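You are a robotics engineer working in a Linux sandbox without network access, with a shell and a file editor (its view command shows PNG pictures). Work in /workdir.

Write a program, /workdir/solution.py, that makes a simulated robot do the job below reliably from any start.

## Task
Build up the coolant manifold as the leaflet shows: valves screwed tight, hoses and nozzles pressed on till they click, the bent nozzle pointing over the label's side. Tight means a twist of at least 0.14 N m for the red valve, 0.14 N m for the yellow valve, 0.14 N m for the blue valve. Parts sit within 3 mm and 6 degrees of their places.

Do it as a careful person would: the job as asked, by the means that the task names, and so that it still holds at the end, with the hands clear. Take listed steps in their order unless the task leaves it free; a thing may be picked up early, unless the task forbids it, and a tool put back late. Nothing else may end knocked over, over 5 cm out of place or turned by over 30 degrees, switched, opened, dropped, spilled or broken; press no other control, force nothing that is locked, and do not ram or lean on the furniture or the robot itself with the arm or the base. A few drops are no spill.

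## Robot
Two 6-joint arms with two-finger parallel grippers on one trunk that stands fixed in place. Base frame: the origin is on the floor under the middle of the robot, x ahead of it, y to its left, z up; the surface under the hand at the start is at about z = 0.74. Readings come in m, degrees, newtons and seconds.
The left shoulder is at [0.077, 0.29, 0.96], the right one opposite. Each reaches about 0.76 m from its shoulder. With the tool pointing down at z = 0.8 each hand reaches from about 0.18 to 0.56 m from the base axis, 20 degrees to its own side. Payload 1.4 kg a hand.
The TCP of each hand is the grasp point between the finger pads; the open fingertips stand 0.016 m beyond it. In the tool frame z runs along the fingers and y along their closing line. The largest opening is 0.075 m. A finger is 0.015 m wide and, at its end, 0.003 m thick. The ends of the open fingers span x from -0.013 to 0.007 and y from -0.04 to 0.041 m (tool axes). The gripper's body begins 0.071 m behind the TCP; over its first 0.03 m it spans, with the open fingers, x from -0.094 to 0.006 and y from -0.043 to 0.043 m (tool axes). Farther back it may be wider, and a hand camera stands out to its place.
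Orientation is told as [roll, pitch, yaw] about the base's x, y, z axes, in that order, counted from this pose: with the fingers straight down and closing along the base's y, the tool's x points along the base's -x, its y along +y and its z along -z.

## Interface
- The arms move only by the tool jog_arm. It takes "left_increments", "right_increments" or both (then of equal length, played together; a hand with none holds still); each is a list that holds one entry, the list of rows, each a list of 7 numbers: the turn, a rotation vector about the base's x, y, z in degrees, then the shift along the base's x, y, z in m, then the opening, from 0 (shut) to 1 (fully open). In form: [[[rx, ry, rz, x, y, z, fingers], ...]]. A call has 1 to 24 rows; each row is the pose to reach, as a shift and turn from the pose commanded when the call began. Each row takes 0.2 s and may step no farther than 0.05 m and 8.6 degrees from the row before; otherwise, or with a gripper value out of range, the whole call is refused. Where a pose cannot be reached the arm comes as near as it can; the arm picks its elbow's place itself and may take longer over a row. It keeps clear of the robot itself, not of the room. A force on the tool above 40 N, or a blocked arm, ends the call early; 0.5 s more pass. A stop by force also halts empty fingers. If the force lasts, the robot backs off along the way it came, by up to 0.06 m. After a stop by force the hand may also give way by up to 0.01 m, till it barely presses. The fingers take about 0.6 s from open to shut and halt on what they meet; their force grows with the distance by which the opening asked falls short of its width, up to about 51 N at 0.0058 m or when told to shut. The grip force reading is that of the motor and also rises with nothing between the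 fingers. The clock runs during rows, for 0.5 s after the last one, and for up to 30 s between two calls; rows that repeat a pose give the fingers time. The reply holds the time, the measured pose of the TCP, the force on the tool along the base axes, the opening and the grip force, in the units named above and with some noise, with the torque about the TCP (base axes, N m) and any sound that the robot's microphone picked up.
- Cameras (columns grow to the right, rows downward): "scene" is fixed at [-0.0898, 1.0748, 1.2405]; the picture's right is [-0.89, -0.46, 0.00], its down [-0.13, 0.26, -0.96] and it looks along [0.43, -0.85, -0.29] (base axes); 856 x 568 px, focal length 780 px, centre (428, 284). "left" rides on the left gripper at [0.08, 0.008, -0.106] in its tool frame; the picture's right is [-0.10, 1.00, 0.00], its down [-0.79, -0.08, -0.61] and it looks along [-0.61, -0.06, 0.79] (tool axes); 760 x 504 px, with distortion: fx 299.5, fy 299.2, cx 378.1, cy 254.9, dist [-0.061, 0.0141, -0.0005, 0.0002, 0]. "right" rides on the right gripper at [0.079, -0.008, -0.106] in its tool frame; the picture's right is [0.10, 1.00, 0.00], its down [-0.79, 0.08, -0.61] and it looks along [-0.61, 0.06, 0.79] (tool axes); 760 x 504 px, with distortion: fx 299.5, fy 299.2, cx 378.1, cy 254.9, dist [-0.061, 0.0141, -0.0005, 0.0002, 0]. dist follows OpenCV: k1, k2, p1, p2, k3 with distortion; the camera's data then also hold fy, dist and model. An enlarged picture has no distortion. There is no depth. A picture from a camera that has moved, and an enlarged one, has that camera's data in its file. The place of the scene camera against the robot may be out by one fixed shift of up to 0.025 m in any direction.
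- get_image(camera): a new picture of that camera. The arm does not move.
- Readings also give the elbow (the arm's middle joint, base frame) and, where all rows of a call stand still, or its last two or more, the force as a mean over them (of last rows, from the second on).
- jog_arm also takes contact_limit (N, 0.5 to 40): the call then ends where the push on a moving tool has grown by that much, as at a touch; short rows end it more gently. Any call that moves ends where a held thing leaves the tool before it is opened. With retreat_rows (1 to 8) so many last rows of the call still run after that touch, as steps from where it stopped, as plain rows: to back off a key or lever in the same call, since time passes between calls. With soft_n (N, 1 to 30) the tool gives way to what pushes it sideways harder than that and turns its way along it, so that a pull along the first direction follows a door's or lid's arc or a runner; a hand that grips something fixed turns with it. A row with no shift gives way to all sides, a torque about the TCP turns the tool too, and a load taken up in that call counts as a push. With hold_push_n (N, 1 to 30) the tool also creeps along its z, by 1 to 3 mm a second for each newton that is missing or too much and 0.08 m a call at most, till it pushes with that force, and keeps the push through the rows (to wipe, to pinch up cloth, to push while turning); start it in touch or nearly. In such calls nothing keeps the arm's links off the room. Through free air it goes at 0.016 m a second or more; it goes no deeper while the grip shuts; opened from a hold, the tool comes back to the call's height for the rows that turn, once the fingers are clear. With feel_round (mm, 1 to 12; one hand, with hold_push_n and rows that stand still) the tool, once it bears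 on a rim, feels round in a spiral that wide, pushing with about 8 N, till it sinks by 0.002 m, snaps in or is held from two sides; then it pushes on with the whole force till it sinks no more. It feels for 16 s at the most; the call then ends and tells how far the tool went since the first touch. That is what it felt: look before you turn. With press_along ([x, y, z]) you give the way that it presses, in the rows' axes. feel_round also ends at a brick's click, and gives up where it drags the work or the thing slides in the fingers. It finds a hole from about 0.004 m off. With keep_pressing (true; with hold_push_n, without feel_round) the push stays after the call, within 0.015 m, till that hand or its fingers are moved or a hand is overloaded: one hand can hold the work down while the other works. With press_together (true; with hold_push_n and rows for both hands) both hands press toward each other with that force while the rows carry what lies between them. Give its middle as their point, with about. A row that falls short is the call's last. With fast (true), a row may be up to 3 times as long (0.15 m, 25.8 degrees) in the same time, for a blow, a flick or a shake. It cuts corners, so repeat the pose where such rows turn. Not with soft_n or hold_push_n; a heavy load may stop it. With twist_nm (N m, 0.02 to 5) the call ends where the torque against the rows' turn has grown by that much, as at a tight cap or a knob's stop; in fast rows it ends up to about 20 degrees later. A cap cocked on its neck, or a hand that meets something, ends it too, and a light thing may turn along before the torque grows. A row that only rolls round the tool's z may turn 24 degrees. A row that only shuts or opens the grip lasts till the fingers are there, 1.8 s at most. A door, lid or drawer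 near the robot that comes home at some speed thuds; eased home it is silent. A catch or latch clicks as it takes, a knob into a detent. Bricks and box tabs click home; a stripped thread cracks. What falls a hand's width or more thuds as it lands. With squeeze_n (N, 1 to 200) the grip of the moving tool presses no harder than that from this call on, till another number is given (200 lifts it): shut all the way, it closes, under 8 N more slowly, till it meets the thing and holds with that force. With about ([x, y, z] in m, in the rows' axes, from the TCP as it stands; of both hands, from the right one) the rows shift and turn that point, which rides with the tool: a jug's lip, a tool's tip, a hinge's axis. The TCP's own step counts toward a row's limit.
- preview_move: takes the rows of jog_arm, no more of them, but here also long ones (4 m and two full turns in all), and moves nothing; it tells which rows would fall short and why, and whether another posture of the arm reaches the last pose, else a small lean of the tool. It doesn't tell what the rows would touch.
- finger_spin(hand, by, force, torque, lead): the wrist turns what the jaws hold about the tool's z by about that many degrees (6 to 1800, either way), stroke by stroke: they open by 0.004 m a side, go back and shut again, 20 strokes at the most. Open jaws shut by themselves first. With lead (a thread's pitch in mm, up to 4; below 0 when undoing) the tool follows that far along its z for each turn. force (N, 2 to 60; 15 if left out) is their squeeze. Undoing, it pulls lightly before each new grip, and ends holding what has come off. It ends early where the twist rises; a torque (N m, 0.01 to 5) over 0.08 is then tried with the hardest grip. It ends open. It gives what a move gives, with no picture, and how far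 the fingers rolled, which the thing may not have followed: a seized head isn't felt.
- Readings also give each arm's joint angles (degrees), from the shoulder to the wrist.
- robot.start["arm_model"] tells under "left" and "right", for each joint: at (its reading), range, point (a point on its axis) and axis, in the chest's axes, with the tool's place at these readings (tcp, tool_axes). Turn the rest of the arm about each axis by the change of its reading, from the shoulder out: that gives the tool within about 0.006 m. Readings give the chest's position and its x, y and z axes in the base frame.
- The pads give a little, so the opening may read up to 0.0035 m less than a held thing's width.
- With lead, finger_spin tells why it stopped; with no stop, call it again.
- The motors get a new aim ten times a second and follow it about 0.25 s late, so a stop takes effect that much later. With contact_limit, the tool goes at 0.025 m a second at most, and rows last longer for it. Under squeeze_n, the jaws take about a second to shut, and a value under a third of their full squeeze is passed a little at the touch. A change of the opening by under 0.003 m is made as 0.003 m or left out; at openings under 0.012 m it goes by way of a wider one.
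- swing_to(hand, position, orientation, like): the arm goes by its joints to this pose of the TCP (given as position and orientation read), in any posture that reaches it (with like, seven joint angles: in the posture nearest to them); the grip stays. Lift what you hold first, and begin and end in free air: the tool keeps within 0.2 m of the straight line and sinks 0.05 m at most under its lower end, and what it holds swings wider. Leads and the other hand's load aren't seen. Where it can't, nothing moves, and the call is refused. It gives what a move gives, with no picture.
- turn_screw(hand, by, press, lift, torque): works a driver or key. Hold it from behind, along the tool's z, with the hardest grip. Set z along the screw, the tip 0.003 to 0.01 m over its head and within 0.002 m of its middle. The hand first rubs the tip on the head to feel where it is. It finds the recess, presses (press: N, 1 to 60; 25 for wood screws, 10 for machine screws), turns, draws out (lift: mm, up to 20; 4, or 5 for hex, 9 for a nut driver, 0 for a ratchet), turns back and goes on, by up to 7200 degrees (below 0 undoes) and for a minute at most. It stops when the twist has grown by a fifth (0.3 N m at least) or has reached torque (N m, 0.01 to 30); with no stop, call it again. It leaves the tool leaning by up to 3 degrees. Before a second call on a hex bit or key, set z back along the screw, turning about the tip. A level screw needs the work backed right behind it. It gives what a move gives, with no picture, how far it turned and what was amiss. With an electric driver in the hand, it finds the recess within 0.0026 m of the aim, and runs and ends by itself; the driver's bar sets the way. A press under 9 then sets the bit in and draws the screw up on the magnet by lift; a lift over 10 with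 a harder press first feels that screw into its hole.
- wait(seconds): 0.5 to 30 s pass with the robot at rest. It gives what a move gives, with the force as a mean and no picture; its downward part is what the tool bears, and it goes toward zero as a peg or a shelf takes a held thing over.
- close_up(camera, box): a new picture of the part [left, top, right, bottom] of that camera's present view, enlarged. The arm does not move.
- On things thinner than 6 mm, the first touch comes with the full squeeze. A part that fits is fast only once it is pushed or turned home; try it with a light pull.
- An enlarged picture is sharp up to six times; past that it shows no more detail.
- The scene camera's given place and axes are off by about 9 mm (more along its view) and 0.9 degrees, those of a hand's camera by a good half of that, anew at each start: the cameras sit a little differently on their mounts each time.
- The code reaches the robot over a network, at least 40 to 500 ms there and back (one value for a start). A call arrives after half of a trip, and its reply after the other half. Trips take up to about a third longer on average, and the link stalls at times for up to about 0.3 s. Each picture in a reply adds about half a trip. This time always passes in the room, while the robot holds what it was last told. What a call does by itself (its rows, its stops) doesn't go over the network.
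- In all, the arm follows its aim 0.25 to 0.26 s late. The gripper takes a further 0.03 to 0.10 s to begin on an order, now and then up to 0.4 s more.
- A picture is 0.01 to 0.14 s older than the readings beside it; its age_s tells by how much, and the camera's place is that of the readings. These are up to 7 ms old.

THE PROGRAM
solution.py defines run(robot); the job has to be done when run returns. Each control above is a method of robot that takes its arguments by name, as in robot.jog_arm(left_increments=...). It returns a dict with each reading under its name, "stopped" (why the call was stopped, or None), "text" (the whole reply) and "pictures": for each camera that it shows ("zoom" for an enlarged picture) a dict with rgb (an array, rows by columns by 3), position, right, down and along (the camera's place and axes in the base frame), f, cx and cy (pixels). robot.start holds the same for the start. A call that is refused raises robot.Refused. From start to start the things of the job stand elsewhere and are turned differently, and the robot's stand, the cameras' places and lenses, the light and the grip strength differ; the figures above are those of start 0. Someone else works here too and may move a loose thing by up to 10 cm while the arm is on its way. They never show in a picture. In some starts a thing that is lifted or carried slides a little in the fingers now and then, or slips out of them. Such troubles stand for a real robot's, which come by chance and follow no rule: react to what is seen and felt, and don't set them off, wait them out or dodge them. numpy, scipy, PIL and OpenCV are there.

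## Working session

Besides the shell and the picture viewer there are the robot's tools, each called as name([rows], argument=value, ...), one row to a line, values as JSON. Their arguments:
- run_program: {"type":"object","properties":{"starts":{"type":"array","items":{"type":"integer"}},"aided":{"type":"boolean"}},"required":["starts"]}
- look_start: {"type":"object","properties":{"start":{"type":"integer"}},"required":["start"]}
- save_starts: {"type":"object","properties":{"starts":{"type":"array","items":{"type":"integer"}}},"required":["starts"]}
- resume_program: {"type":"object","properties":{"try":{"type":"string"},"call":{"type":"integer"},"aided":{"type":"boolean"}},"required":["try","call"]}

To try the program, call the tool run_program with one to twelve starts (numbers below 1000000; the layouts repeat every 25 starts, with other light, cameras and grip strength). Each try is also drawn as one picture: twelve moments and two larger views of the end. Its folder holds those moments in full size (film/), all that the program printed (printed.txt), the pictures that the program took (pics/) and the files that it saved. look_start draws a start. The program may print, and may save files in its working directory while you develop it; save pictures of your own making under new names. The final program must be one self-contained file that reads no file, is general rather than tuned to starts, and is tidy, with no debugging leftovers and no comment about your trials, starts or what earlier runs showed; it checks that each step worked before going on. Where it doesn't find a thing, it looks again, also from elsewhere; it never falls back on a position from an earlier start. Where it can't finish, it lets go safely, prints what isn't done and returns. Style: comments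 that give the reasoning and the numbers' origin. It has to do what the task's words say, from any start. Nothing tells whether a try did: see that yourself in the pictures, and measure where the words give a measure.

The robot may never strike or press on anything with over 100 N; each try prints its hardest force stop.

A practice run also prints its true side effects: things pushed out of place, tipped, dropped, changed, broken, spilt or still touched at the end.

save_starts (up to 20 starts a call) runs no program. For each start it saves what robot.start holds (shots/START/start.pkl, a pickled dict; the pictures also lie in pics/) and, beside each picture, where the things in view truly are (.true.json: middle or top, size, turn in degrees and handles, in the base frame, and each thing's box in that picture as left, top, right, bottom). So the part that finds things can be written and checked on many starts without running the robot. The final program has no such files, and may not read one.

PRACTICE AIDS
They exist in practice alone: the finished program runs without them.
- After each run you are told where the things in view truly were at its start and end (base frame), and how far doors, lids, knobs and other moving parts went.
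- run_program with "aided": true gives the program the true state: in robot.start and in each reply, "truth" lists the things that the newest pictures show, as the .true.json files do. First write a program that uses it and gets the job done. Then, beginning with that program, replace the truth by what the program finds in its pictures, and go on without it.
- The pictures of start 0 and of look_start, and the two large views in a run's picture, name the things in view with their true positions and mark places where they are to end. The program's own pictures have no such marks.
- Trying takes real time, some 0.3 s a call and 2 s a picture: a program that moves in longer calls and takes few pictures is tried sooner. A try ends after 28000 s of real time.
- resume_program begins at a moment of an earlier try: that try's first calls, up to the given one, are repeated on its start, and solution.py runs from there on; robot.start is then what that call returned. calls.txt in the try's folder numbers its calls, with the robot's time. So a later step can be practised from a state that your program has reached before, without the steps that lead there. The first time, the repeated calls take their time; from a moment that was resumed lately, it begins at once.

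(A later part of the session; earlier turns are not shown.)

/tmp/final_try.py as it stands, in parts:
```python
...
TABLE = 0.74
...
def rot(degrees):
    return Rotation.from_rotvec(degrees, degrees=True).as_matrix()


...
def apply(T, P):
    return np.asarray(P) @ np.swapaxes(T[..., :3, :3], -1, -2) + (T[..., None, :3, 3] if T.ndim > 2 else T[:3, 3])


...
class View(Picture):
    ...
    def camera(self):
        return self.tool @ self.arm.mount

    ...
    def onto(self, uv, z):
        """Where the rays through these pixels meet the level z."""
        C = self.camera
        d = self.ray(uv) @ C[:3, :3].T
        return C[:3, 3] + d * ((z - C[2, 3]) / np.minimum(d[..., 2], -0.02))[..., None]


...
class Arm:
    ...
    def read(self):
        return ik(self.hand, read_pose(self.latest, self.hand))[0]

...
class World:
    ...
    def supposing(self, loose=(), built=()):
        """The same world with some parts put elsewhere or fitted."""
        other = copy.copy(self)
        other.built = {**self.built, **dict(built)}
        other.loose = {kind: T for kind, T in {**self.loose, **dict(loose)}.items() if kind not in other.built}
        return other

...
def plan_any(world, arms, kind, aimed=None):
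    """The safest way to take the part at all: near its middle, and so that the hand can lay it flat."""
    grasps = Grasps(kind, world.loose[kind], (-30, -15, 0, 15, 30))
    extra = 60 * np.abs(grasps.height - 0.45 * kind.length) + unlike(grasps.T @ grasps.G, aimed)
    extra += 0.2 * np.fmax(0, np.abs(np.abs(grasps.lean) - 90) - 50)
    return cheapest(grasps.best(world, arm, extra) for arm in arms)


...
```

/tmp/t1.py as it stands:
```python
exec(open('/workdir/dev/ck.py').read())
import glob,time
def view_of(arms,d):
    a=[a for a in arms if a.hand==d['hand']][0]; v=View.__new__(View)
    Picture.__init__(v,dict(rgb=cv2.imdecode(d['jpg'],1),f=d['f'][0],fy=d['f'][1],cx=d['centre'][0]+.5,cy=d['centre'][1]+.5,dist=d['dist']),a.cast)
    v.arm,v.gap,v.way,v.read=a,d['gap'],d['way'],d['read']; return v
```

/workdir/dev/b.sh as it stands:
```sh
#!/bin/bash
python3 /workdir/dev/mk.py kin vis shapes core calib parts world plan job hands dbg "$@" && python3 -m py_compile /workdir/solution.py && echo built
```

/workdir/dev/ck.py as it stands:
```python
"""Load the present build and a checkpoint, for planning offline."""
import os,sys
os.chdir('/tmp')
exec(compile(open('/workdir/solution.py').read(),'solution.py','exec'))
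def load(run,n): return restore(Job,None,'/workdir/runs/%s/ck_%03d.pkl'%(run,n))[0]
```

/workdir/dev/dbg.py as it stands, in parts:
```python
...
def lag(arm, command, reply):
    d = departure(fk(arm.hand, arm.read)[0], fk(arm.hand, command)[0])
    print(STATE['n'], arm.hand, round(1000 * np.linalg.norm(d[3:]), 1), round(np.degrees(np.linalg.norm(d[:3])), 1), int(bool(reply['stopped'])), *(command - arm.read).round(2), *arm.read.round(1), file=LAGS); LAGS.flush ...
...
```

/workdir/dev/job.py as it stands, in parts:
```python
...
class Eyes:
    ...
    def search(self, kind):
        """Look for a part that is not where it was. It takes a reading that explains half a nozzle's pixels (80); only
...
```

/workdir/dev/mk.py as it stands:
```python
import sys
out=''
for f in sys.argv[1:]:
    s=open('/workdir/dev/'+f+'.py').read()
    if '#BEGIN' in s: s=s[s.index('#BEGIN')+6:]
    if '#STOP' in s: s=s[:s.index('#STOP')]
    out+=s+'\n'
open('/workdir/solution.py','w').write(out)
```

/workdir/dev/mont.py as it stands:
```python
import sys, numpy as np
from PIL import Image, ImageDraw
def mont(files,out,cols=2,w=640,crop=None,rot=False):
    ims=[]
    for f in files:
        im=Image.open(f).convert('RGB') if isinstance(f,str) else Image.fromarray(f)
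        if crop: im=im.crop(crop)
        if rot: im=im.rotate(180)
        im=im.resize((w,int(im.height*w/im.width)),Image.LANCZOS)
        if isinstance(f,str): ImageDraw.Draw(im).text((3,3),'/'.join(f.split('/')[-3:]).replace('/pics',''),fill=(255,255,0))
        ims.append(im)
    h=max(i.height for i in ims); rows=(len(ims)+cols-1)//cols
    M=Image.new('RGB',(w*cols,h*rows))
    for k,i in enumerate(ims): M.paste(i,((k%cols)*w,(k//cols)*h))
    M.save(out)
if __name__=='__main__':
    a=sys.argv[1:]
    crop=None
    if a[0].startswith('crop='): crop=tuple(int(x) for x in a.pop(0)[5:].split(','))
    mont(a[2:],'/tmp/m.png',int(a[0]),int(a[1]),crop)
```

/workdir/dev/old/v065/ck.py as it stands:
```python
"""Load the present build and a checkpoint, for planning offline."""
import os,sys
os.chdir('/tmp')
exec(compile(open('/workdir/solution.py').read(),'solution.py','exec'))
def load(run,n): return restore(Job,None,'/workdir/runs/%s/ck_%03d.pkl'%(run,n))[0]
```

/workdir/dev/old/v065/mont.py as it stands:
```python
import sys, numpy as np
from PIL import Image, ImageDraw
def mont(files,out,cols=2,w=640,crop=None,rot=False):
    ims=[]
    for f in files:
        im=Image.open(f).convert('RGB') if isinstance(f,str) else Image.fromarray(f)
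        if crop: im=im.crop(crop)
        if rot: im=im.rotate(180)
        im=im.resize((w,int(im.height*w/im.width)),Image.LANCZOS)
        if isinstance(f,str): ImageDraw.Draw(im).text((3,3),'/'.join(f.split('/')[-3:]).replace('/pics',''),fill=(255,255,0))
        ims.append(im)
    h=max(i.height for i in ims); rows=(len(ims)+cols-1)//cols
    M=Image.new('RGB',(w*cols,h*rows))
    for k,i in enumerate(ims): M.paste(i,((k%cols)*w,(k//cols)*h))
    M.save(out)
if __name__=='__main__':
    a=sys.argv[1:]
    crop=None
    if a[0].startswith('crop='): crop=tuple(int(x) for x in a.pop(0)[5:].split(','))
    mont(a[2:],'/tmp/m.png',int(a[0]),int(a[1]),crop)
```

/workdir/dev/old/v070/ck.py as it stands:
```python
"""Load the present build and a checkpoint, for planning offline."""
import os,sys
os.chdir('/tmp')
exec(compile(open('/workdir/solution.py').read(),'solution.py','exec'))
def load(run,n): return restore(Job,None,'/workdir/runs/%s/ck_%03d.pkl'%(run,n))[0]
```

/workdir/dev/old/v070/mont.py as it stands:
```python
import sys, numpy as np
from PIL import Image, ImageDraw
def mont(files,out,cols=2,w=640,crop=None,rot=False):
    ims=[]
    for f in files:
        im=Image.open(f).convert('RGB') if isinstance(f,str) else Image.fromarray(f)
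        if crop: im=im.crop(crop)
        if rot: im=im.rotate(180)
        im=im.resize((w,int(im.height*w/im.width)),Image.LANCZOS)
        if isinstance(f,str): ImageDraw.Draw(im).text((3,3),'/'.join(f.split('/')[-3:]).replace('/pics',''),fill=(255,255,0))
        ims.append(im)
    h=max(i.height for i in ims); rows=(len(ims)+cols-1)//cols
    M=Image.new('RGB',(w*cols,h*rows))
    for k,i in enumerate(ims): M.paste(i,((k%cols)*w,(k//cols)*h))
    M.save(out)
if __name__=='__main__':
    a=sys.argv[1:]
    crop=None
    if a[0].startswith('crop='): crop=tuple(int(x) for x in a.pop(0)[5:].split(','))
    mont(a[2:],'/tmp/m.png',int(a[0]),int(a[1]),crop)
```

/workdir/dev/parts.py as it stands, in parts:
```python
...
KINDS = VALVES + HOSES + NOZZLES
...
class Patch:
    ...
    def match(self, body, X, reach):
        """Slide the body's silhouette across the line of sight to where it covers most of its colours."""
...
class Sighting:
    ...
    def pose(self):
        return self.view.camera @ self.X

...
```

```bash
cd /workdir/runs; for r in 05[5-9]* 06* 070* 072*; do [ -f $r/out.txt ] && grep -A4 "held thing left" $r/out.txt | grep -E "held thing|found|nowhere" | awk -v r=$r '{print r, $0}' | sed 's/STOP stopped in//; s/the held thing left the tool; the commanded pose is now the measured one//' | cut -c1-150; done | head -90
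```

```text
056_start405 [167 343s]  row 17 (left hand):  [-27.  26. 117.  39. -24. -85.]
056_start405 [172 350s] found yellow valve [372.82 182.56 750.85] [  6.92  14.27 -43.27] [  0.84   0.95 432.71]
056_start405 [393 800s]  row 12 (right hand):  [ 39.   7. 124.  15.  17. -25.]
056_start405 [400 811s] found short hose [ 435.98 -195.33  749.42] [  41.3   -74.17 -148.77] [  0.59   0.76 303.27]
056_start405 [514 992s]  row 7 (right hand):  [-29.  30. 124.  34. -39.  82.]
056_start405 [519 1000s] found jet nozzle [ 399.95 -340.43  747.89] [ 23.04 -22.58 -75.61] [  0.86   0.98 212.  ]
056_start405 [584 1108s]  row 8 (right hand):  [ 23.  18. 122.  51.  48. 100.]
056_start405 [589 1115s] found fan nozzle [ 420.43 -147.06  749.02] [  71.91  133.36 -100.03] [  0.9    0.96 258.46]
056_start405 [660 1240s]  row 7 (right hand):  [ 12.  21. 126.  38.  -5. -76.]
056_start405 [665 1248s] found bent nozzle [ 423.28 -375.6   749.58] [  94.06 -101.42  -42.97] [  0.92   0.83 268.81]
060_start616 [476 1072s]  row 22 (right hand):  [ 36.  22. 132.  33.  15. -67.]
060_start616 [481 1084s] found jet nozzle [ 297.05 -252.1   748.18] [ -0.66 -22.43 -44.52] [  0.84   1.   341.84]
060_start622 [255 615s]  row 5 (left hand):  [ 32.  13. 121.  47.  28. -52.]
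060_start622 [260 622s] found blue valve [403.65 352.73 752.42] [  66.61   10.97 -138.75] [  0.71   0.88 257.35]
063_start604 [448 882s]  row 1 (right hand):  [-9. 73. 41. 34. -5. 13.]
064_start609 [243 506s]  row 6 (left hand):  [-55.  27. 119.  -9.  13.  15.]
064_start609 [250 516s] found blue valve [252.12  28.82 751.49] [-48.5  116.32 -63.73] [  0.56   0.94 305.64]
064_start619 [624 1256s]  row 5 (right hand):  [ 25.  14. 122.   9.  20. -80.]
064_start619 [629 1265s] found fan nozzle [ 499.66 -190.96  749.37] [  28.72   24.8  -144.73] [  0.89   0.98 496.02]
064_start620 [77 176s]  row 11 (left hand):  [ 13.   3. 139.   1.  22. -48.]
064_start620 [82 183s] found red valve [419.3  163.52 751.96] [  16.17 -115.39 -124.52] [  0.81   0.95 450.48]
064_start635 [584 1164s]  row 8 (right hand):  [-24.  42. 101.  49. -41.  70.]
064_start635 [589 1172s] found jet nozzle [ 435.76 -236.58  747.6 ] [ 11.62  72.66 -73.3 ] [  0.82   1.   312.8 ]
064_start638 [74 146s]  row 7 (left hand):  [-54.  45.  96.  58. -31.  63.]
064_start638 [79 153s] found red valve [340.05  90.51 751.88] [ -9.16 -11.94 -63.54] [  0.71   0.97 377.96]
064_start638 [189 391s]  row 5 (right hand):  [  8.  34. 135.  15. -35.  80.]
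064_start638 [197 403s] found yellow valve [271.99 -83.2  752.62] [-32.81  48.28  -8.59] [  0.8    0.91 469.58]
064_start638 [415 868s]  row 10 (right hand):  [ -8.   7. 130.  11. -21.  54.]
064_start638 [420 874s] found short hose [ 440.98 -255.39  749.62] [  12.01   -6.   -138.99] [  0.81   0.75 286.08]
065_start708 [78 189s]  row 12 (left hand):  [ -6.  23. 112.  37.  22.  70.]
065_start708 [83 198s] found red valve [334.75 171.04 752.5 ] [-87.31 -64.61 -75.  ] [  0.69   0.93 308.82]
065_start714 [96 223s]  row 7 (left hand):  [ 10.  20. 122.  25.  24. -45.]
065_start714 [103 234s] found red valve [413.24 316.84 752.81] [ 24.25  58.05 -81.9 ] [  0.76   0.85 344.43]
065_start714 [429 1032s]  row 4 (right hand):  [ 22.  58.  73.   0. -11. -66.]
065_start714 [434 1041s] found short hose [657.19 -80.84 748.75] [ 12.94 -12.66 -39.86] [  0.75   0.9  328.08]
065_start714 [683 1577s]  row 20 (right hand):  [ 11.  37. 101.  51.  38. 105.]
065_start714 [688 1587s] found bent nozzle [ 427.18 -132.31  749.94] [  7.37 170.3  -48.84] [  0.99   0.85 276.89]
065_start722 [534 1094s]  row 12 (right hand):  [ 29.   8. 120.   4. -19.  35.]
065_start722 [539 1100s] found medium hose [371.49 136.56 750.28] [ -17.59  173.2  -174.52] [  0.75   0.96 416.9 ]
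065_start722 [659 1332s]  row 6 (right hand):  [ 21.   7. 147.  11. -24.  99.]
065_start722 [664 1342s] found fan nozzle [ 277.8  -127.33  747.72] [  9.99 -13.47 -68.41] [  0.91   1.   522.43]
068_start812 [260 562s]  row 18 (right hand):  [ 29.   2. 133. -25.  -4.  20.]
068_start812 [265 568s] found blue valve [362.69 -61.55 751.4 ] [ -80.88   -1.76 -201.91] [  0.82   0.98 395.24]
068_start812 [567 1155s]  row 11 (right hand):  [ 24.   5. 120.   4.  27. -52.]
068_start812 [572 1162s] found fan nozzle [ 529.36 -269.08  749.37] [  40.81  -48.35 -216.21] [  0.81   0.62 114.88]
068_start814 [566 1309s]  row 14 (right hand):  [ 11.  29.  94.  64.  37. 104.]
068_start814 [571 1318s] found bent nozzle [ 451.54 -175.57  749.79] [  29.1   122.73 -124.33] [  0.97   0.85 254.78]
070_start805 [495 983s]  row 5 (right hand):  [-26.  15. 133.  36. -27.  45.]
070_start805 [502 993s] found short hose [ 324.43 -286.55  751.32] [ 15.27  21.48 -81.19] [  0.76   0.92 460.95]
070_start808 [99 220s]  row 12 (left hand):  [-38.  13. 119.   8. -16.  23.]
070_start808 [104 226s] found red valve [417.94  61.29 751.35] [ -19.41  -33.27 -137.19] [  0.73   0.86 377.48]
070_start808 [380 879s]  row 10 (right hand):  [27. 33. 89. 17.  3.  3.]
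070_start808 [405 933s] found long hose [ 449.03 -428.4   751.29] [ -86.43 -370.9  -149.71] [  0.83   0.75 320.33]
070_start820 [173 354s]  row 13 (left hand):  [-22.   0. 123.   4.  18. -33.]
070_start820 [200 403s] TROUBLE the yellow valve is nowhere to be seen
070_start820 [226 451s] TROUBLE the yellow valve is nowhere to be seen
070_start820 [252 506s] TROUBLE the yellow valve is nowhere to be seen
070_start848 [523 1003s]  row 10 (right hand):  [ 27.  19. 110.  15. -27.  58.]
070_start848 [528 1009s] found jet nozzle [314.4  -59.76 747.75] [ -84.88  -52.3  -166.35] [  0.86   0.97 251.7 ]
072_start801 [205 430s]  row 7 (left hand):  [-36.  36. 111.  43. -35.  67.]
072_start801 [212 442s] found yellow valve [367.1  176.65 752.05] [-14.12 -51.51 -68.35] [  0.84   0.95 511.46] tilt 99
072_start801 [426 919s]  row 6 (right hand):  [ 8. 36. 90. 12. 15. 16.]
072_start801 [434 928s] found long hose [ 458.6  -366.48  752.07] [-128.17 -108.61 -116.65] [  0.83   0.95 613.25] tilt 89
072_start801 [711 1466s]  row 5 (right hand):  [-4. 39. 92. 59.  1.  3.]
072_start801 [716 1473s] found fan nozzle [ 360.21 -265.43  748.42] [-14.22  57.06 -70.13] [  0.89   1.   350.04] tilt 103
072_start801 [822 1673s]  row 7 (right hand):  [-10.  38.  94.  11.  -8. -25.]
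072_start801 [829 1684s] found bent nozzle [ 687.44 -414.31  748.89] [127.6  -30.22 -80.01] [  0.89   0.93 310.75] tilt 100
072_start808 [252 582s]  row 4 (right hand):  [25. 55. 51. 62. 10. 27.]
072_start808 [261 594s] found yellow valve [ 553.37 -111.16  753.53] [  34.75  -24.66 -100.16] [  0.78   0.92 321.35] tilt 95
072_start808 [321 721s]  row 9 (right hand):  [ 27.  18. 121.  16. -22.  54.]
072_start808 [326 729s] found yellow valve [422.1  -30.03 752.39] [  73.2     5.65 -115.68] [  0.83   0.91 466.  ] tilt 98
072_start808 [356 797s]  row 17 (right hand):  [ 32.  20. 114.  -9. -11.  15.]
072_start808 [363 810s] found yellow valve [448.07 136.28 751.36] [  -7.33  126.5  -177.58] [  0.84   0.98 436.65] tilt 99
072_start808 [611 1391s]  row 5 (left hand):  [-22.  40. 104.  51.  31. -65.]
072_start808 [616 1400s] found long hose [334.83  71.71 751.36] [ 14.64   1.58 -66.65] [  0.76   0.7  295.32] tilt 89
072_start808 [693 1545s]  row 5 (right hand):  [-16.  27. 122.  21. -24. 109.]
072_start808 [698 1555s] found short hose [ 457.5  -299.83  751.21] [ 10.42   6.4  -69.65] [  0.81   0.75 244.23] tilt 91
072_start808 [804 1772s]  row 11 (right hand):  [ 25.  -3. 131.  46.  28. -57.]
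072_start808 [823 1810s] found medium hose [466.2  -84.92 779.94] [ 142.52  210.43 -135.35] [ 0.72  0.73 87.97] tilt 173
072_start812 [211 464s]  row 9 (left hand):  [-14.  56.  64.  33. -27. -47.]
072_start812 [218 473s] found yellow valve [557.56 193.59 752.98] [-48.61 -19.47 -60.47] [  0.75   0.87 306.21] tilt 97
072_start812 [478 1071s]  row 12 (right hand):  [  4.  14. 114.  13. -22.  45.]
072_start812 [483 1079s] found long hose [ 490.49 -189.46  750.84] [  19.17  -15.5  -164.2 ] [  0.93   0.84 617.37] tilt 91
072_start814 [459 1163s]  row 16 (left hand):  [-30.  11. 121.  -5.   8. -13.]
072_start814 [464 1171s] found long hose [358.25 136.83 750.8 ] [ -77.07   89.59 -164.05] [  0.84   0.72 357.78] tilt 91
072_start814 [904 2137s]  row 17 (right hand):  [ 22.   3. 137. -32.  -5. -10.]
072_start814 [909 2147s] found bent nozzle [ 508.71 -375.2   749.43] [  36.92 -244.75 -197.35] [  0.91   0.92 260.46] tilt 99
072_start820 [521 1113s]  row 10 (left hand):  [-44.  25. 122.  47. -15.  47.]
072_start820 [526 1122s] found short hose [276.95 150.72 752.58] [  6.38 -40.08 -60.7 ] [  0.82   0.94 477.64] tilt 90
```

```bash
cd /workdir/dev; echo "072_start820 072_start823" > resume.txt; cat y2.py; ./b.sh y2; grep -nE "^ *(66[7-9]|670) " ../runs/072_start820/calls.txt | cut -c1-150
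```

```text
def resume(robot):
    t=robot.start['time']; path=None
    for run_ in open('/workdir/dev/resume.txt').read().split():
        for line in open('/workdir/runs/%s/calls.txt'%run_):
            w=line.split()
            if w[0].isdigit() and abs(float(w[1])-t)<0.11 and os.path.exists('/workdir/runs/%s/ck_%03d.pkl'%(run_,int(w[0]))): path='/workdir/runs/%s/ck_%03d.pkl'%(run_,int(w[0]))
    note('resume',t,path)
    J=restore(Job,robot,path)[0]; J.world.__dict__.setdefault('blocked',[]); J.__dict__.setdefault('missed',dict.fromkeys(KINDS,0)); J.__dict__.setdefault('vain',dict.fromkeys(KINDS,0)); return J
def truth(arm,name):
    r=arm.robot.get_image(camera=arm.hand)
    t=r.get('truth'); t=t.get('things',t) if isinstance(t,dict) else t
    note('   TRUTH',[(x['centre'],x['yaw'],x.get('tilt')) for x in t if name in x['name']])
def go(robot):
    if robot.start['time']>1: J=resume(robot)
    else: J=Job(robot); J.survey(); checkpoint(J,'%03d'%STATE['n']); import resource; note('rss',resource.getrusage(resource.RUSAGE_SELF).ru_maxrss//1024)
    try: J.build()
    finally: J.wind_up()
built
667:667 1363.0 s jog_arm
668:668 1368.6 s jog_arm
669:669 1370.0 s jog_arm
670:670 1374.7 s jog_arm
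```

resume_program(try="072_start820", call=669)

```text
start 820: the program ran to its end; ended at 1653 s after 182 calls; force stops 0; side effects: none; picture: runs/073_start820/film.png
truly, at the start (base frame, m): red valve middle [0.491, 0.228, 0.753], turned 127.0 degrees; long jointed hose middle [0.554, -0.273, 0.798], turned -98.0 degrees; jet nozzle middle [0.481, -0.23, 0.748], turned 132.0 degrees; yellow valve middle [0.411, 0.07, 0.753], turned 125.0 degrees; short jointed hose middle [0.591, 0.044, 0.751], turned -114.0 degrees; fan nozzle middle [0.372, -0.058, 0.749], turned 68.0 degrees; blue valve middle [0.553, 0.274, 0.753], turned -33.0 degrees; medium jointed hose middle [0.619, -0.303, 0.751], turned -61.0 degrees; bent nozzle middle [0.41, -0.22, 0.749], turned -61.0 degrees; valve block middle [0.47, 0.33, 0.748], turned -90.0 degrees
truly, at the end (base frame, m): red valve middle [0.48, 0.145, 0.804], turned -27.0 degrees; long jointed hose middle [0.48, 0.145, 0.868], turned 39.0 degrees; jet nozzle middle [0.48, 0.145, 0.924], turned -158.0 degrees; yellow valve middle [0.48, 0.07, 0.804], turned -144.0 degrees; short jointed hose middle [0.48, 0.07, 0.852], turned 117.0 degrees; fan nozzle middle [0.481, 0.07, 0.891], turned 90.0 degrees; blue valve middle [0.48, -0.005, 0.804], turned -77.0 degrees; medium jointed hose middle [0.48, -0.005, 0.86], turned -40.0 degrees; bent nozzle middle [0.474, -0.005, 0.905], turned -90.0 degrees; valve block middle [0.468, 0.331, 0.748], turned -91.0 degrees; hose board middle [0.562, -0.214, 0.751], turned -99.0 degrees
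Trying again: the bent nozzle is not in the fingers.
All nine parts are fitted and checked.
```

resume_program(try="072_start823", call=434)

```text
start 823: the program ran to its end; ended at 1824 s after 278 calls; force stops 67, the hardest at 54 N; side effects: none; picture: runs/074_start823/film.png
truly, at the start (base frame, m): red valve middle [0.429, 0.174, 0.753], turned -73.0 degrees; long jointed hose middle [0.678, -0.088, 0.798], turned -107.0 degrees; jet nozzle middle [0.729, -0.234, 0.748], turned -63.0 degrees; yellow valve middle [0.565, 0.092, 0.753], turned -56.0 degrees; short jointed hose middle [0.553, 0.031, 0.751], turned -116.0 degrees; fan nozzle middle [0.372, -0.128, 0.749], turned -171.0 degrees; blue valve middle [0.325, 0.12, 0.753], turned -175.0 degrees; medium jointed hose middle [0.431, 0.087, 0.751], turned 71.0 degrees; bent nozzle middle [0.346, 0.026, 0.749], turned -86.0 degrees; valve block middle [0.47, 0.43, 0.748], turned -90.0 degrees
truly, at the end (base frame, m): red valve middle [0.48, 0.245, 0.804], turned -45.0 degrees; jet nozzle middle [0.729, -0.234, 0.748], turned -63.0 degrees; yellow valve middle [0.48, 0.17, 0.804], turned -129.0 degrees; short jointed hose middle [0.553, 0.031, 0.751], turned -116.0 degrees; fan nozzle middle [0.344, -0.142, 0.749], turned -135.0 degrees; blue valve middle [0.48, 0.095, 0.804], turned 170.0 degrees; medium jointed hose middle [0.393, 0.1, 0.751], turned -19.0 degrees; bent nozzle middle [0.346, 0.026, 0.749], turned -86.0 degrees; valve block middle [0.47, 0.43, 0.748], turned -90.0 degrees; scrap tray middle [0.46, 0.66, 0.754], turned -90.0 degrees
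Trying again: the long hose is not where it was.
Trying again: the long hose is not where it was.
Trying again: the left arm does not get through.
Trying again: the left arm does not get through.
Trying again: the left arm does not get through.
Trying again: the left arm does not get through.
Trying again: the left arm does not get through.
Trying again: the left arm does not get through.
Trying again: the left arm does not get through.
Trying again: the left arm does not get through.
Trying again: the left arm does not get through.
Trying again: the left arm does not get through.
Trying again: the left arm does not get through.
Trying again: the left arm does not get through.
Trying again: the left arm does not get through.
Trying again: the left arm does not get through.
Trying again: the left arm does not get through.
Trying again: the left arm does not get through.
Trying again: the left arm does not get through.
Trying again: the left arm does not get through.
Trying again: the left arm does not get through.
Trying again: the left arm does not get through.
Trying again: the long hose is not in the fingers.
Trying again: the long hose is not where it was.
Not done: the long hose, the short hose, the medium hose, the jet nozzle, the fan nozzle, the bent nozzle.
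```

```bash
cd /workdir/dev; cut -c1-230 ../runs/074_start823/out.txt | head -70
```

```text
[0 0s] resume 1033.4 /workdir/runs/072_start823/ck_434.pkl
[441 1050s] found long hose [525.48 233.24 750.47] [  27.49    9.36 -195.43] [  0.87   0.71 179.89] tilt 91
[441 1050s] next long hose 33.2 15
[441 1050s] aside long hose 15.6 27.4
[442 1085s] travel missed [ 0.67  0.46 -0.32 -1.11 -0.41 -0.23] [0.8 0.1 0.7]
[445 1088s] doubt [0.12 0.2  0.59]
[445 1088s] sight long hose True [0.83 0.81 0.73] [-21.9 -16.1  35.6] tilt 20 z 786.1
[447 1096s] doubt [0.55 0.92 0.75]
[447 1096s] sight long hose True [0.55 0.92 0.75] [-0.3  3.1  0.3] tilt 19 z 786.4
[447 1096s] pick long hose left cost 9.8 gap 0.036 slant 5 lean 15 skew 0 q [-13.  53.  70.  51.  -4.  17.]
[450 1103s]   down [ 1.3  0.7 -0.4]  [ 0.1 -0.7  0.5]
[451 1105s]   down [ 4.  -1.3  3.1]  [ 0.8 -0.1  0.2]
[453 1108s]   down [-1.8  1.4 -1.6]  [-2.2  1.  -1. ]
[454 1110s]   shut 0.0213 0.022 [-1.8  1.3 -1.5] [-3.5  0.4 -0.5]
[455 1112s] lay long hose [300.   200.   763.02] heading 90 q [  8.  54. 108.  58.  58.  72.]
[459 1127s]   laid [-0.6 -1.3  0.8] [-1.7  0.5  1.8]
[462 1131s] next long hose 1.7 27
[465 1142s] doubt [-1.  0.  1.]
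[465 1142s] sight long hose False [-1.  0.  1.] [ 10.4 -13.8  -0.1] tilt 90 z 750.9
[465 1142s] TROUBLE the long hose is not where it was
[480 1186s] found long hose [452.24 201.14 784.33] [152.32   2.44  33.33] [  0.44   0.93 113.05] tilt 126
[480 1186s] next long hose None 15
[480 1186s] aside long hose 1.5 2.1
[483 1203s] doubt [-0.39  0.06  0.87]
[483 1203s] sight long hose False [0.64 0.71 0.45] [16.8  4.6 -2.8] tilt 37 z 781.5
[483 1203s] TROUBLE the long hose is not where it was
[500 1250s] found long hose [483.53 208.27 759.79] [ 31.29   7.13 -24.54] [  0.71   0.67 149.23] tilt 112
[500 1250s] next long hose None 15
[500 1250s] aside long hose 13.6 19.0
[503 1284s] doubt [0.53 0.44 0.35]
[503 1284s] sight long hose False [0.41 0.67 0.49] [ 4.5 -9.  15.8] tilt 167 z 775.6
[503 1284s] pick long hose left cost 13.6 gap 0.053 slant 0 lean 119 skew 30 q [-11.  48.  87.  45.  -8. -93.]
[507 1294s]   down [ 0.4  3.2 -1.8]  [-0.1  1.2  0.3]
[508 1296s]   down [2.1 2.2 0.4]  [0.  0.2 2.3]
[510 1299s]   down [ 0.5  2.7 -0.3]  [ 0.  -0.2  0.3]
[511 1301s]   shut 0.0427 0.022 [ 2.3  2.5 -1. ] [-0.8  0.8  4.8]
[512 1304s] lay long hose [300.   280.   754.95] heading 75 q [-18.  20. 142.  19. -30. -94.]
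[513 1310s] STOP stopped in row 7 (left hand): the force on the tool passed its limit at 54 N (the readings are from after the stop); the commanded pose is now the measured one [-10.  48.  85.  49.  -9. -95.]
[513 1310s] travel missed [  6.95  36.   -54.66  18.32  20.83  -0.93] [ 5.1 -2.5 -5.5]
[515 1314s] STOP stopped in row 6 (left hand): the force on the tool passed its limit at 50 N (the readings are from after the stop); the commanded pose is now the measured one [-10.  48.  84.  50.  -9. -96.]
[515 1314s] travel missed [  6.99  36.45 -55.62  19.45  20.92  -1.88] [ 5.1 -2.8 -3.9]
[517 1317s] STOP stopped in row 7 (left hand): the force on the tool passed its limit at 52 N (the readings are from after the stop); the commanded pose is now the measured one [-10.  48.  84.  51.  -9. -96.]
[517 1317s] travel missed [  7.    36.56 -55.81  19.78  20.96  -2.21] [ 3.6 -0.2 -4.8]
[519 1320s] STOP stopped in row 7 (left hand): the force on the tool passed its limit at 51 N (the readings are from after the stop); the commanded pose is now the measured one [-10.  49.  83.  52.  -9. -97.]
[519 1320s] TROUBLE the left arm does not get through
[519 1320s] lay long hose [300.   280.   754.94] heading 75 q [-18.  20. 142.  19. -30. -94.]
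[521 1328s] STOP stopped in row 7 (left hand): the force on the tool passed its limit at 51 N (the readings are from after the stop); the commanded pose is now the measured one [-10.  49.  83.  53.  -8. -97.]
[521 1328s] travel missed [  7.03  37.37 -57.53  21.93  21.15  -3.35] [ 3.7 -1.6 -4.3]
[523 1332s] STOP stopped in row 7 (left hand): the force on the tool passed its limit at 50 N (the readings are from after the stop); the commanded pose is now the measured one [-10.  49.  82.  54.  -8. -98.]
[523 1332s] travel missed [  7.07  37.67 -58.12  22.66  21.23  -3.77] [ 4.3 -1.1 -2.8]
[525 1335s] STOP stopped in row 7 (left hand): the force on the tool passed its limit at 51 N (the readings are from after the stop); the commanded pose is now the measured one [-10.  50.  81.  54.  -8. -99.]
[525 1335s] travel missed [  7.04  38.02 -58.83  23.52  21.25  -4.47] [ 2.8 -1.4 -2.6]
[527 1339s] STOP stopped in row 7 (left hand): the force on the tool passed its limit at 52 N (the readings are from after the stop); the commanded pose is now the measured one [-10.  50.  81.  55.  -8. -99.]
[527 1339s] TROUBLE the left arm does not get through
[527 1339s] lay long hose [300.   280.   754.94] heading 75 q [-18.  20. 142.  19. -30. -94.]
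[529 1346s] STOP stopped in row 7 (left hand): the force on the tool passed its limit at 50 N (the readings are from after the stop); the commanded pose is now the measured one [-10.  50.  80.  56.  -8. -99.]
[529 1346s] travel missed [  6.97  38.63 -59.98  24.78  21.31  -5.24] [ 2.8  0.3 -2.7]
[531 1350s] STOP stopped in row 7 (left hand): the force on the tool passed its limit at 52 N (the readings are from after the stop); the commanded pose is now the measured one [ -10.   51.   79.   57.   -8. -100.]
[531 1350s] travel missed [  6.94  39.19 -61.23  26.22  21.36  -5.68] [ 4.4 -0.7 -2.9]
[533 1353s] STOP stopped in row 7 (left hand): the force on the tool passed its limit at 52 N (the readings are from after the stop); the commanded pose is now the measured one [ -10.   51.   78.   58.   -8. -100.]
[533 1353s] travel missed [  6.95  39.75 -62.35  27.45  21.42  -6.17] [ 4.3 -1.  -1.6]
[535 1357s] STOP stopped in row 7 (left hand): the force on the tool passed its limit at 49 N (the readings are from after the stop); the commanded pose is now the measured one [ -10.   52.   77.   59.   -8. -101.]
[535 1357s] TROUBLE the left arm does not get through
[535 1357s] lay long hose [300.   280.   754.94] heading 75 q [-18.  20. 142.  19. -30. -94.]
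[537 1365s] STOP stopped in row 7 (left hand): the force on the tool passed its limit at 49 N (the readings are from after the stop); the commanded pose is now the measured one [ -10.   52.   76.   60.   -8. -101.]
[537 1365s] travel missed [  6.99  40.6  -63.94  29.18  21.45  -6.78] [ 4.6 -0.8 -3.1]
[539 1368s] STOP stopped in row 7 (left hand): the force on the tool passed its limit at 49 N (the readings are from after the stop); the commanded pose is now the measured one [ -10.   53.   75.   61.   -8. -101.]
[539 1368s] travel missed [  6.93  40.99 -64.74  30.06  21.25  -6.94] [ 3.4  0.  -3.2]
[541 1371s] STOP stopped in row 7 (left hand): the force on the tool passed its limit at 48 N (the readings are from after the stop); the commanded pose is now the measured one [ -10.   53.   75.   62.   -9. -101.]
[541 1371s] travel missed [  6.63  41.28 -65.42  30.82  20.55  -7.3 ] [ 4.  -0.4 -3.1]
```

```bash
cd /workdir/dev; ls ../runs/074_start823/ ../runs/074_start823/film | grep -vE "^(d|ck)" | head -50 | tr '\n' ' '; python3 mont.py 3 600 $(ls ../runs/074_start823/v4[4-9]*.jpg ../runs/074_start823/v50*.jpg | awk -F/ '{n=substr($NF,2,3); if (n>=445) print}' | grep -E "447|465|467|469|471|473|475|478|480|483|503|445" | head -12)
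```

```text
../runs/074_start823/: calls.txt film film.png lags.txt out.txt pics printed.txt replies.txt solution.py v437_search.jpg v439_search.jpg v441_search.jpg v445_sight.jpg v447_sight.jpg v465_sight.jpg v467_search.jpg v469_search.jpg v471_search.jpg v473_search.jpg v475_search.jpg v477_search.jpg v480_search.jpg v483_sight.jpg v485_search.jpg v487_search.jpg v489_search.jpg v491_search.jpg v493_search.jpg v495_search.jpg v498_search.jpg v500_search.jpg v503_sight.jpg v675_search.jpg v677_search.jpg v679_search.jpg v681_search.jpg v683_search.jpg v685_search.jpg v689_search.jpg v691_search.jpg v694_sight.jpg v696_search.jpg v698_search.jpg v700_search.jpg v702_search.jpg v704_search.jpg v706_search.jpg v709_search.jpg v711_search.jpg 
```

View /tmp/m.png

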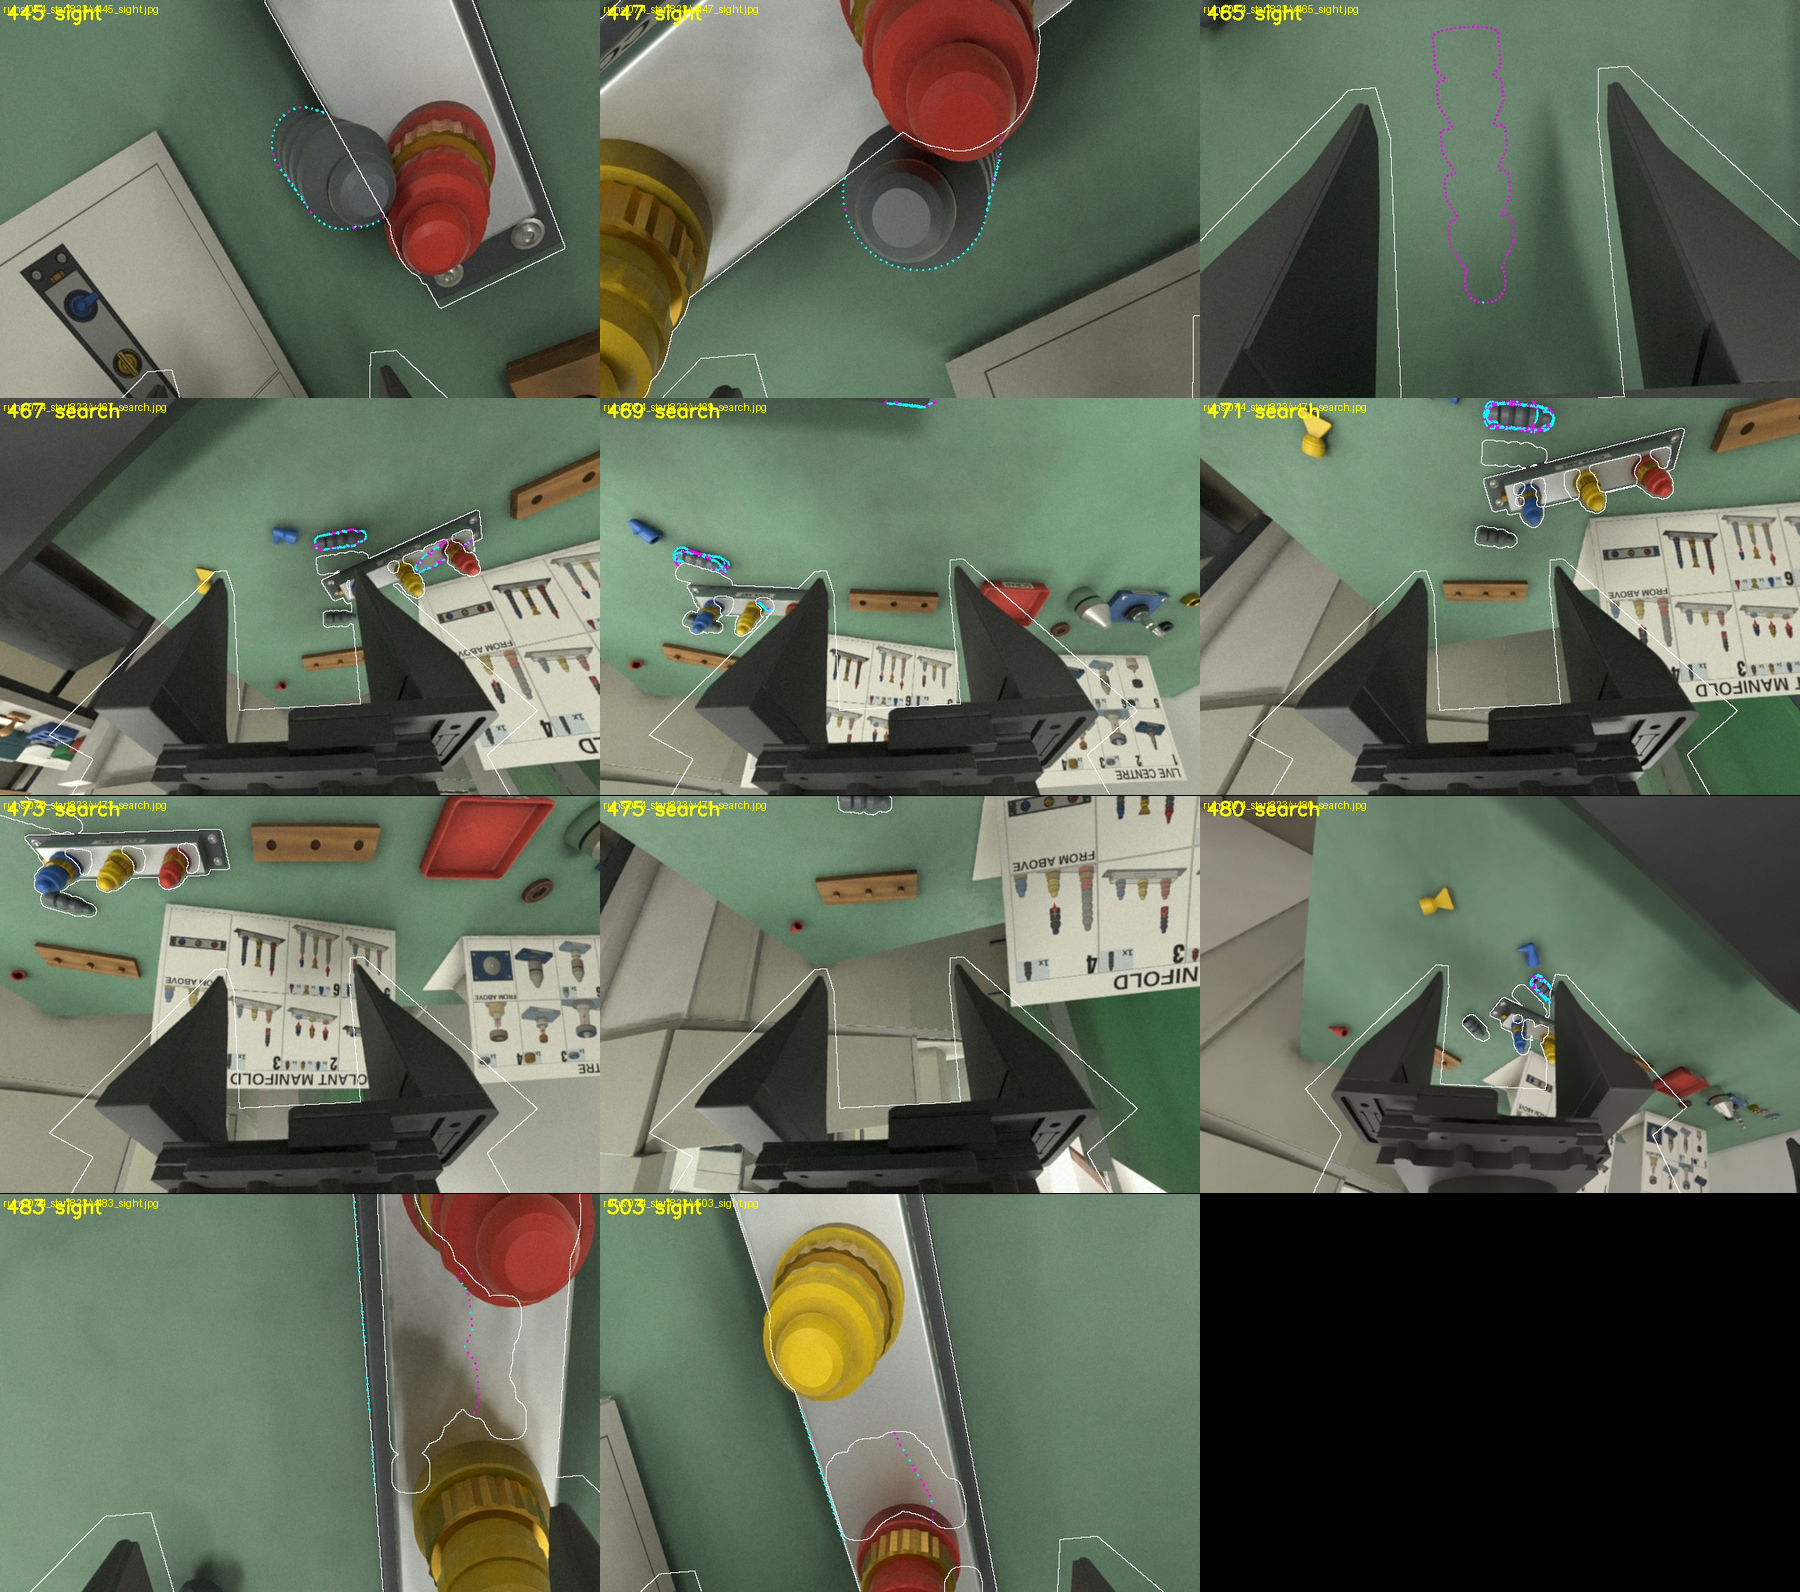

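```bash
cd /workdir/dev; cat > /tmp/t11.py <<'EOF'
exec(open('/tmp/t1.py').read())
J=load('074_start823',465) if os.path.exists('/workdir/runs/074_start823/ck_465.pkl') else None
for n in (469,):
    d=pickle.load(open(f'/workdir/runs/074_start823/d{n}_search.pkl','rb')); v=view_of(J.arms,d)
    for X in d['items']: T=v.camera@X; print(n,1000*apply(T,KINDS[3].middle),T[:3,2])
    print([1000*v.onto(np.array(uv),TABLE+0.011) for uv in ((0,0),(380,0),(760,0))])
k=KINDS[3]
for x in (0.15,0.17,0.19,0.21):
  for y in (0.0,0.1,0.2,0.3):
    T=pose(rot([0,0,90])@rot([0,90,0]),[x,y,TABLE+0.011])@pose(p=-k.middle)
    w=J.world.supposing(loose={k:T}); c=plan_any(w,J.arms,k); print(x,y,c and round(c.cost,1),end=' | ')
  print()
EOF
python3 /tmp/t11.py; cat > /tmp/t12.py <<'EOF'
import re,glob,numpy as np
rows=[]
for f in sorted(glob.glob('/workdir/runs/0[5-7]*/out.txt')):
    L=open(f).read().split('\n')
    for i,l in enumerate(L):
        m=re.search(r'lay (\w+ \w+) \[([^\]]*)\] heading (-?\d+)',l)
        if m and 'hose' in m[1]:
            for l2 in L[i+1:]:
                if ' lay '+m[1] in l2: break
                s=re.search(r'sight '+m[1]+r' (\w+) \[[^\]]*\] \[([^\]]*)\]',l2)
                if s:
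                    d=np.linalg.norm(np.array(s[2].split(),float)[:2]); 
                    if s[1]=='False':
                        for l3 in L[L.index(l2):]:
                            t=re.search(r'found '+m[1]+r' \[([^\]]*)\] \[([^\]]*)\]',l3)
                            if t: d=np.linalg.norm(np.array(t[2].split(),float)[:2]); break
                    rows.append((f.split('/')[3],m[1],float(m[2].split()[2]),int(m[3]),s[1],round(d))); break
print(len(rows)); 
for r in rows:
    if r[5]>12 or r[2]>757: print(r)
w=[]
for f in sorted(glob.glob('/workdir/runs/0[5-7]*/out.txt')):
    p=''
    for l in open(f):
        if '] pick ' in l: p=l
        m=re.search(r'  shut ([\d.]+) ([\d.]+) ',l)
        if m:
            w.append(float(m[1])-float(m[2]))
            if w[-1]>0.002: print(f.split('/')[3],l.strip()[:60],p.strip()[:110])
print(len(w))
EOF
python3 /tmp/t12.py
```

```text
469 [156.61 420.55 783.23] [0.01 0.46 0.89]
469 [156.64 421.75 781.84] [ 0.   -0.39  0.92]
469 [382.98 118.08 770.86] [ 0.59  0.05 -0.8 ]
469 [382.8  100.29 766.86] [ 0.08 -0.95 -0.31]
469 [385.58 107.01 768.49] [0.09 0.92 0.38]
469 [465.47 191.9  769.62] [ 0.77 -0.26 -0.58]
[array([183.7 ,  75.84, 751.  ]), array([161.51, 412.14, 751.  ]), array([129.23, 772.36, 751.  ])]
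0.15 0.0 None | 0.15 0.1 None | 0.15 0.2 None | 0.15 0.3 None | 
0.17 0.0 None | 0.17 0.1 None | 0.17 0.2 None | 0.17 0.3 None | 
0.19 0.0 20.6 | 0.19 0.1 20.6 | 0.19 0.2 20.6 | 0.19 0.3 20.6 | 
0.21 0.0 8.3 | 0.21 0.1 8.3 | 0.21 0.2 8.3 | 0.21 0.3 8.3 | 
84
('056_start408', 'short hose', 751.04, -60, 'True', 20)
('057_start412', 'short hose', 751.04, -45, 'False', 40)
('064_start605', 'medium hose', 758.3, -75, 'True', 9)
('065_start708', 'short hose', 761.83, -60, 'False', 82)
('070_start800', 'short hose', 764.08, -45, 'True', 6)
('070_start837', 'medium hose', 757.22, -75, 'True', 2)
('072_start801', 'long hose', 751.44, 90, 'False', 106)
('072_start812', 'long hose', 764.39, -105, 'True', 3)
('074_start823', 'long hose', 763.02, 90, 'False', 152)
056_start418 [577 1185s]   shut 0.024 0.022 [-11.2  -2.3  -6.5] [-1.  -0. [567 1169s] pick bent nozzle right cost 9.0 gap 0.036 slant 12 lean 75 skew 0 q [ -0.  32. 131.   6. -26.  87.
064_start609 [241 500s]   shut 0.0255 0.022 [ 0.5 -0.2  0.7] [-0.8  0.4   [235 491s] pick blue valve left cost 0.8 gap 0.036 slant 0 lean 140 skew 0 q [-34.  50.  93.   7.  33.  44.]
071_start820 [198 410s]   shut 0.0301 0.022 [-5.2  6.8  0.4] [-1.3  0.2   [192 400s] pick yellow valve right cost 8.2 gap 0.053 slant 6 lean 130 skew 30 q [ 32.  46.  92.   8. -28. -27
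074_start823 [511 1301s]   shut 0.0427 0.022 [ 2.3  2.5 -1. ] [-0.8  0.8  [503 1284s] pick long hose left cost 13.6 gap 0.053 slant 0 lean 119 skew 30 q [-11.  48.  87.  45.  -8. -93.]
920
```

```bash
cd /workdir/dev; grep -c "does not get through" ../runs/0[5-7]*/out.txt | grep -v ":0"; grep -E "^51[0-3] " ../runs/074_start823/lags.txt; grep -A14 "^### 512 " ../runs/074_start823/replies.txt | cut -c1-200 | head -16; grep -n "BLOCK_TOP *=\|BLOCK_TOP," shapes.py | head -3; cat > /tmp/t13.py <<'EOF'
import re,glob,numpy as np
v=[]
for f in sorted(glob.glob('/workdir/runs/0[6-7]*/out.txt')):
    try: lag={l.split()[0]:l.split() for l in open(f.replace('out.txt','lags.txt'))}
    except Exception: continue
    for l in open(f):
        m=re.match(r'\[(\d+) \d+s\]   shut ([\d.]+) ([\d.]+) ',l)
        if m and float(m[2])>0.003 and str(int(m[1])+1) in lag: v.append((float(lag[str(int(m[1])+1)][2]),f.split('/')[3],m[1]))
v.sort(); print(len(v),v[len(v)//2],v[-8:])
EOF
python3 /tmp/t13.py
```

```text
../runs/056_start412/out.txt:2
../runs/056_start414/out.txt:24
../runs/060_start610/out.txt:2
../runs/074_start823/out.txt:20
510 left 13.4 1.4 0 -0.36 1.36 0.76 -1.2 -0.8 -1.21 -9.8 47.7 85.9 48.5 -7.9 -93.1
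511 left 13.4 1.5 0 -0.37 1.27 0.75 -0.75 -0.79 -0.97 -9.8 47.7 85.9 48.0 -7.9 -93.3
512 left 75.5 2.1 0 -0.25 -7.57 -5.17 10.78 -0.53 -0.2 -9.9 47.3 85.8 48.9 -8.2 -94.1
513 left 197.8 23.6 1 -7.01 -34.86 55.49 -19.79 -22.08 0.23 -10.0 47.8 85.4 49.2 -8.7 -95.0
### 512 jog_arm {} 
 time: 1303.5
left_position: [0.4788, 0.2067, 0.7707]
left_orientation: [1.4, -8.3, 83.9]
left_force: [2.8, -0.8, -33.5]
left_mean force: [3.11, -0.94, -31.31]
left_torque: [-0.44, -0.25, -0.2]
left_finger_gap: 0.0424
left_gripper_force: 56.6
left_joint angles: [9.9, 47.3, 0.0, 85.8, 48.9, 98.2, 94.0]
left_elbow: [0.2709, 0.2629, 1.139]
right_position: [0.2837, -0.4523, 0.9975]
right_orientation: [2.7, -10.0, -36.5]
right_force: [1.3, -1.2, 1.0]
right_mean force: [0.73, -0.67, 0.74]
10:PORT_SPACING, RING_RADIUS, BLOCK_TOP, RING_TOP = 75.0, 15.8, 28.0, 39.7
13:RINGS = [(lathe([(BLOCK_TOP, RING_RADIUS), (RING_TOP - 1, RING_RADIUS), (RING_TOP, RING_RADIUS - 1)])
764 (18.2, '064_start629', '479') [(38.1, '072_start801', '149'), (38.8, '072_start823', '208'), (38.9, '070_start848', '136'), (39.0, '068_start823', '136'), (39.8, '072_start812', '310'), (47.8, '060_start610', '593'), (63.2, '065_start714', '428'), (75.5, '074_start823', '511')]
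```

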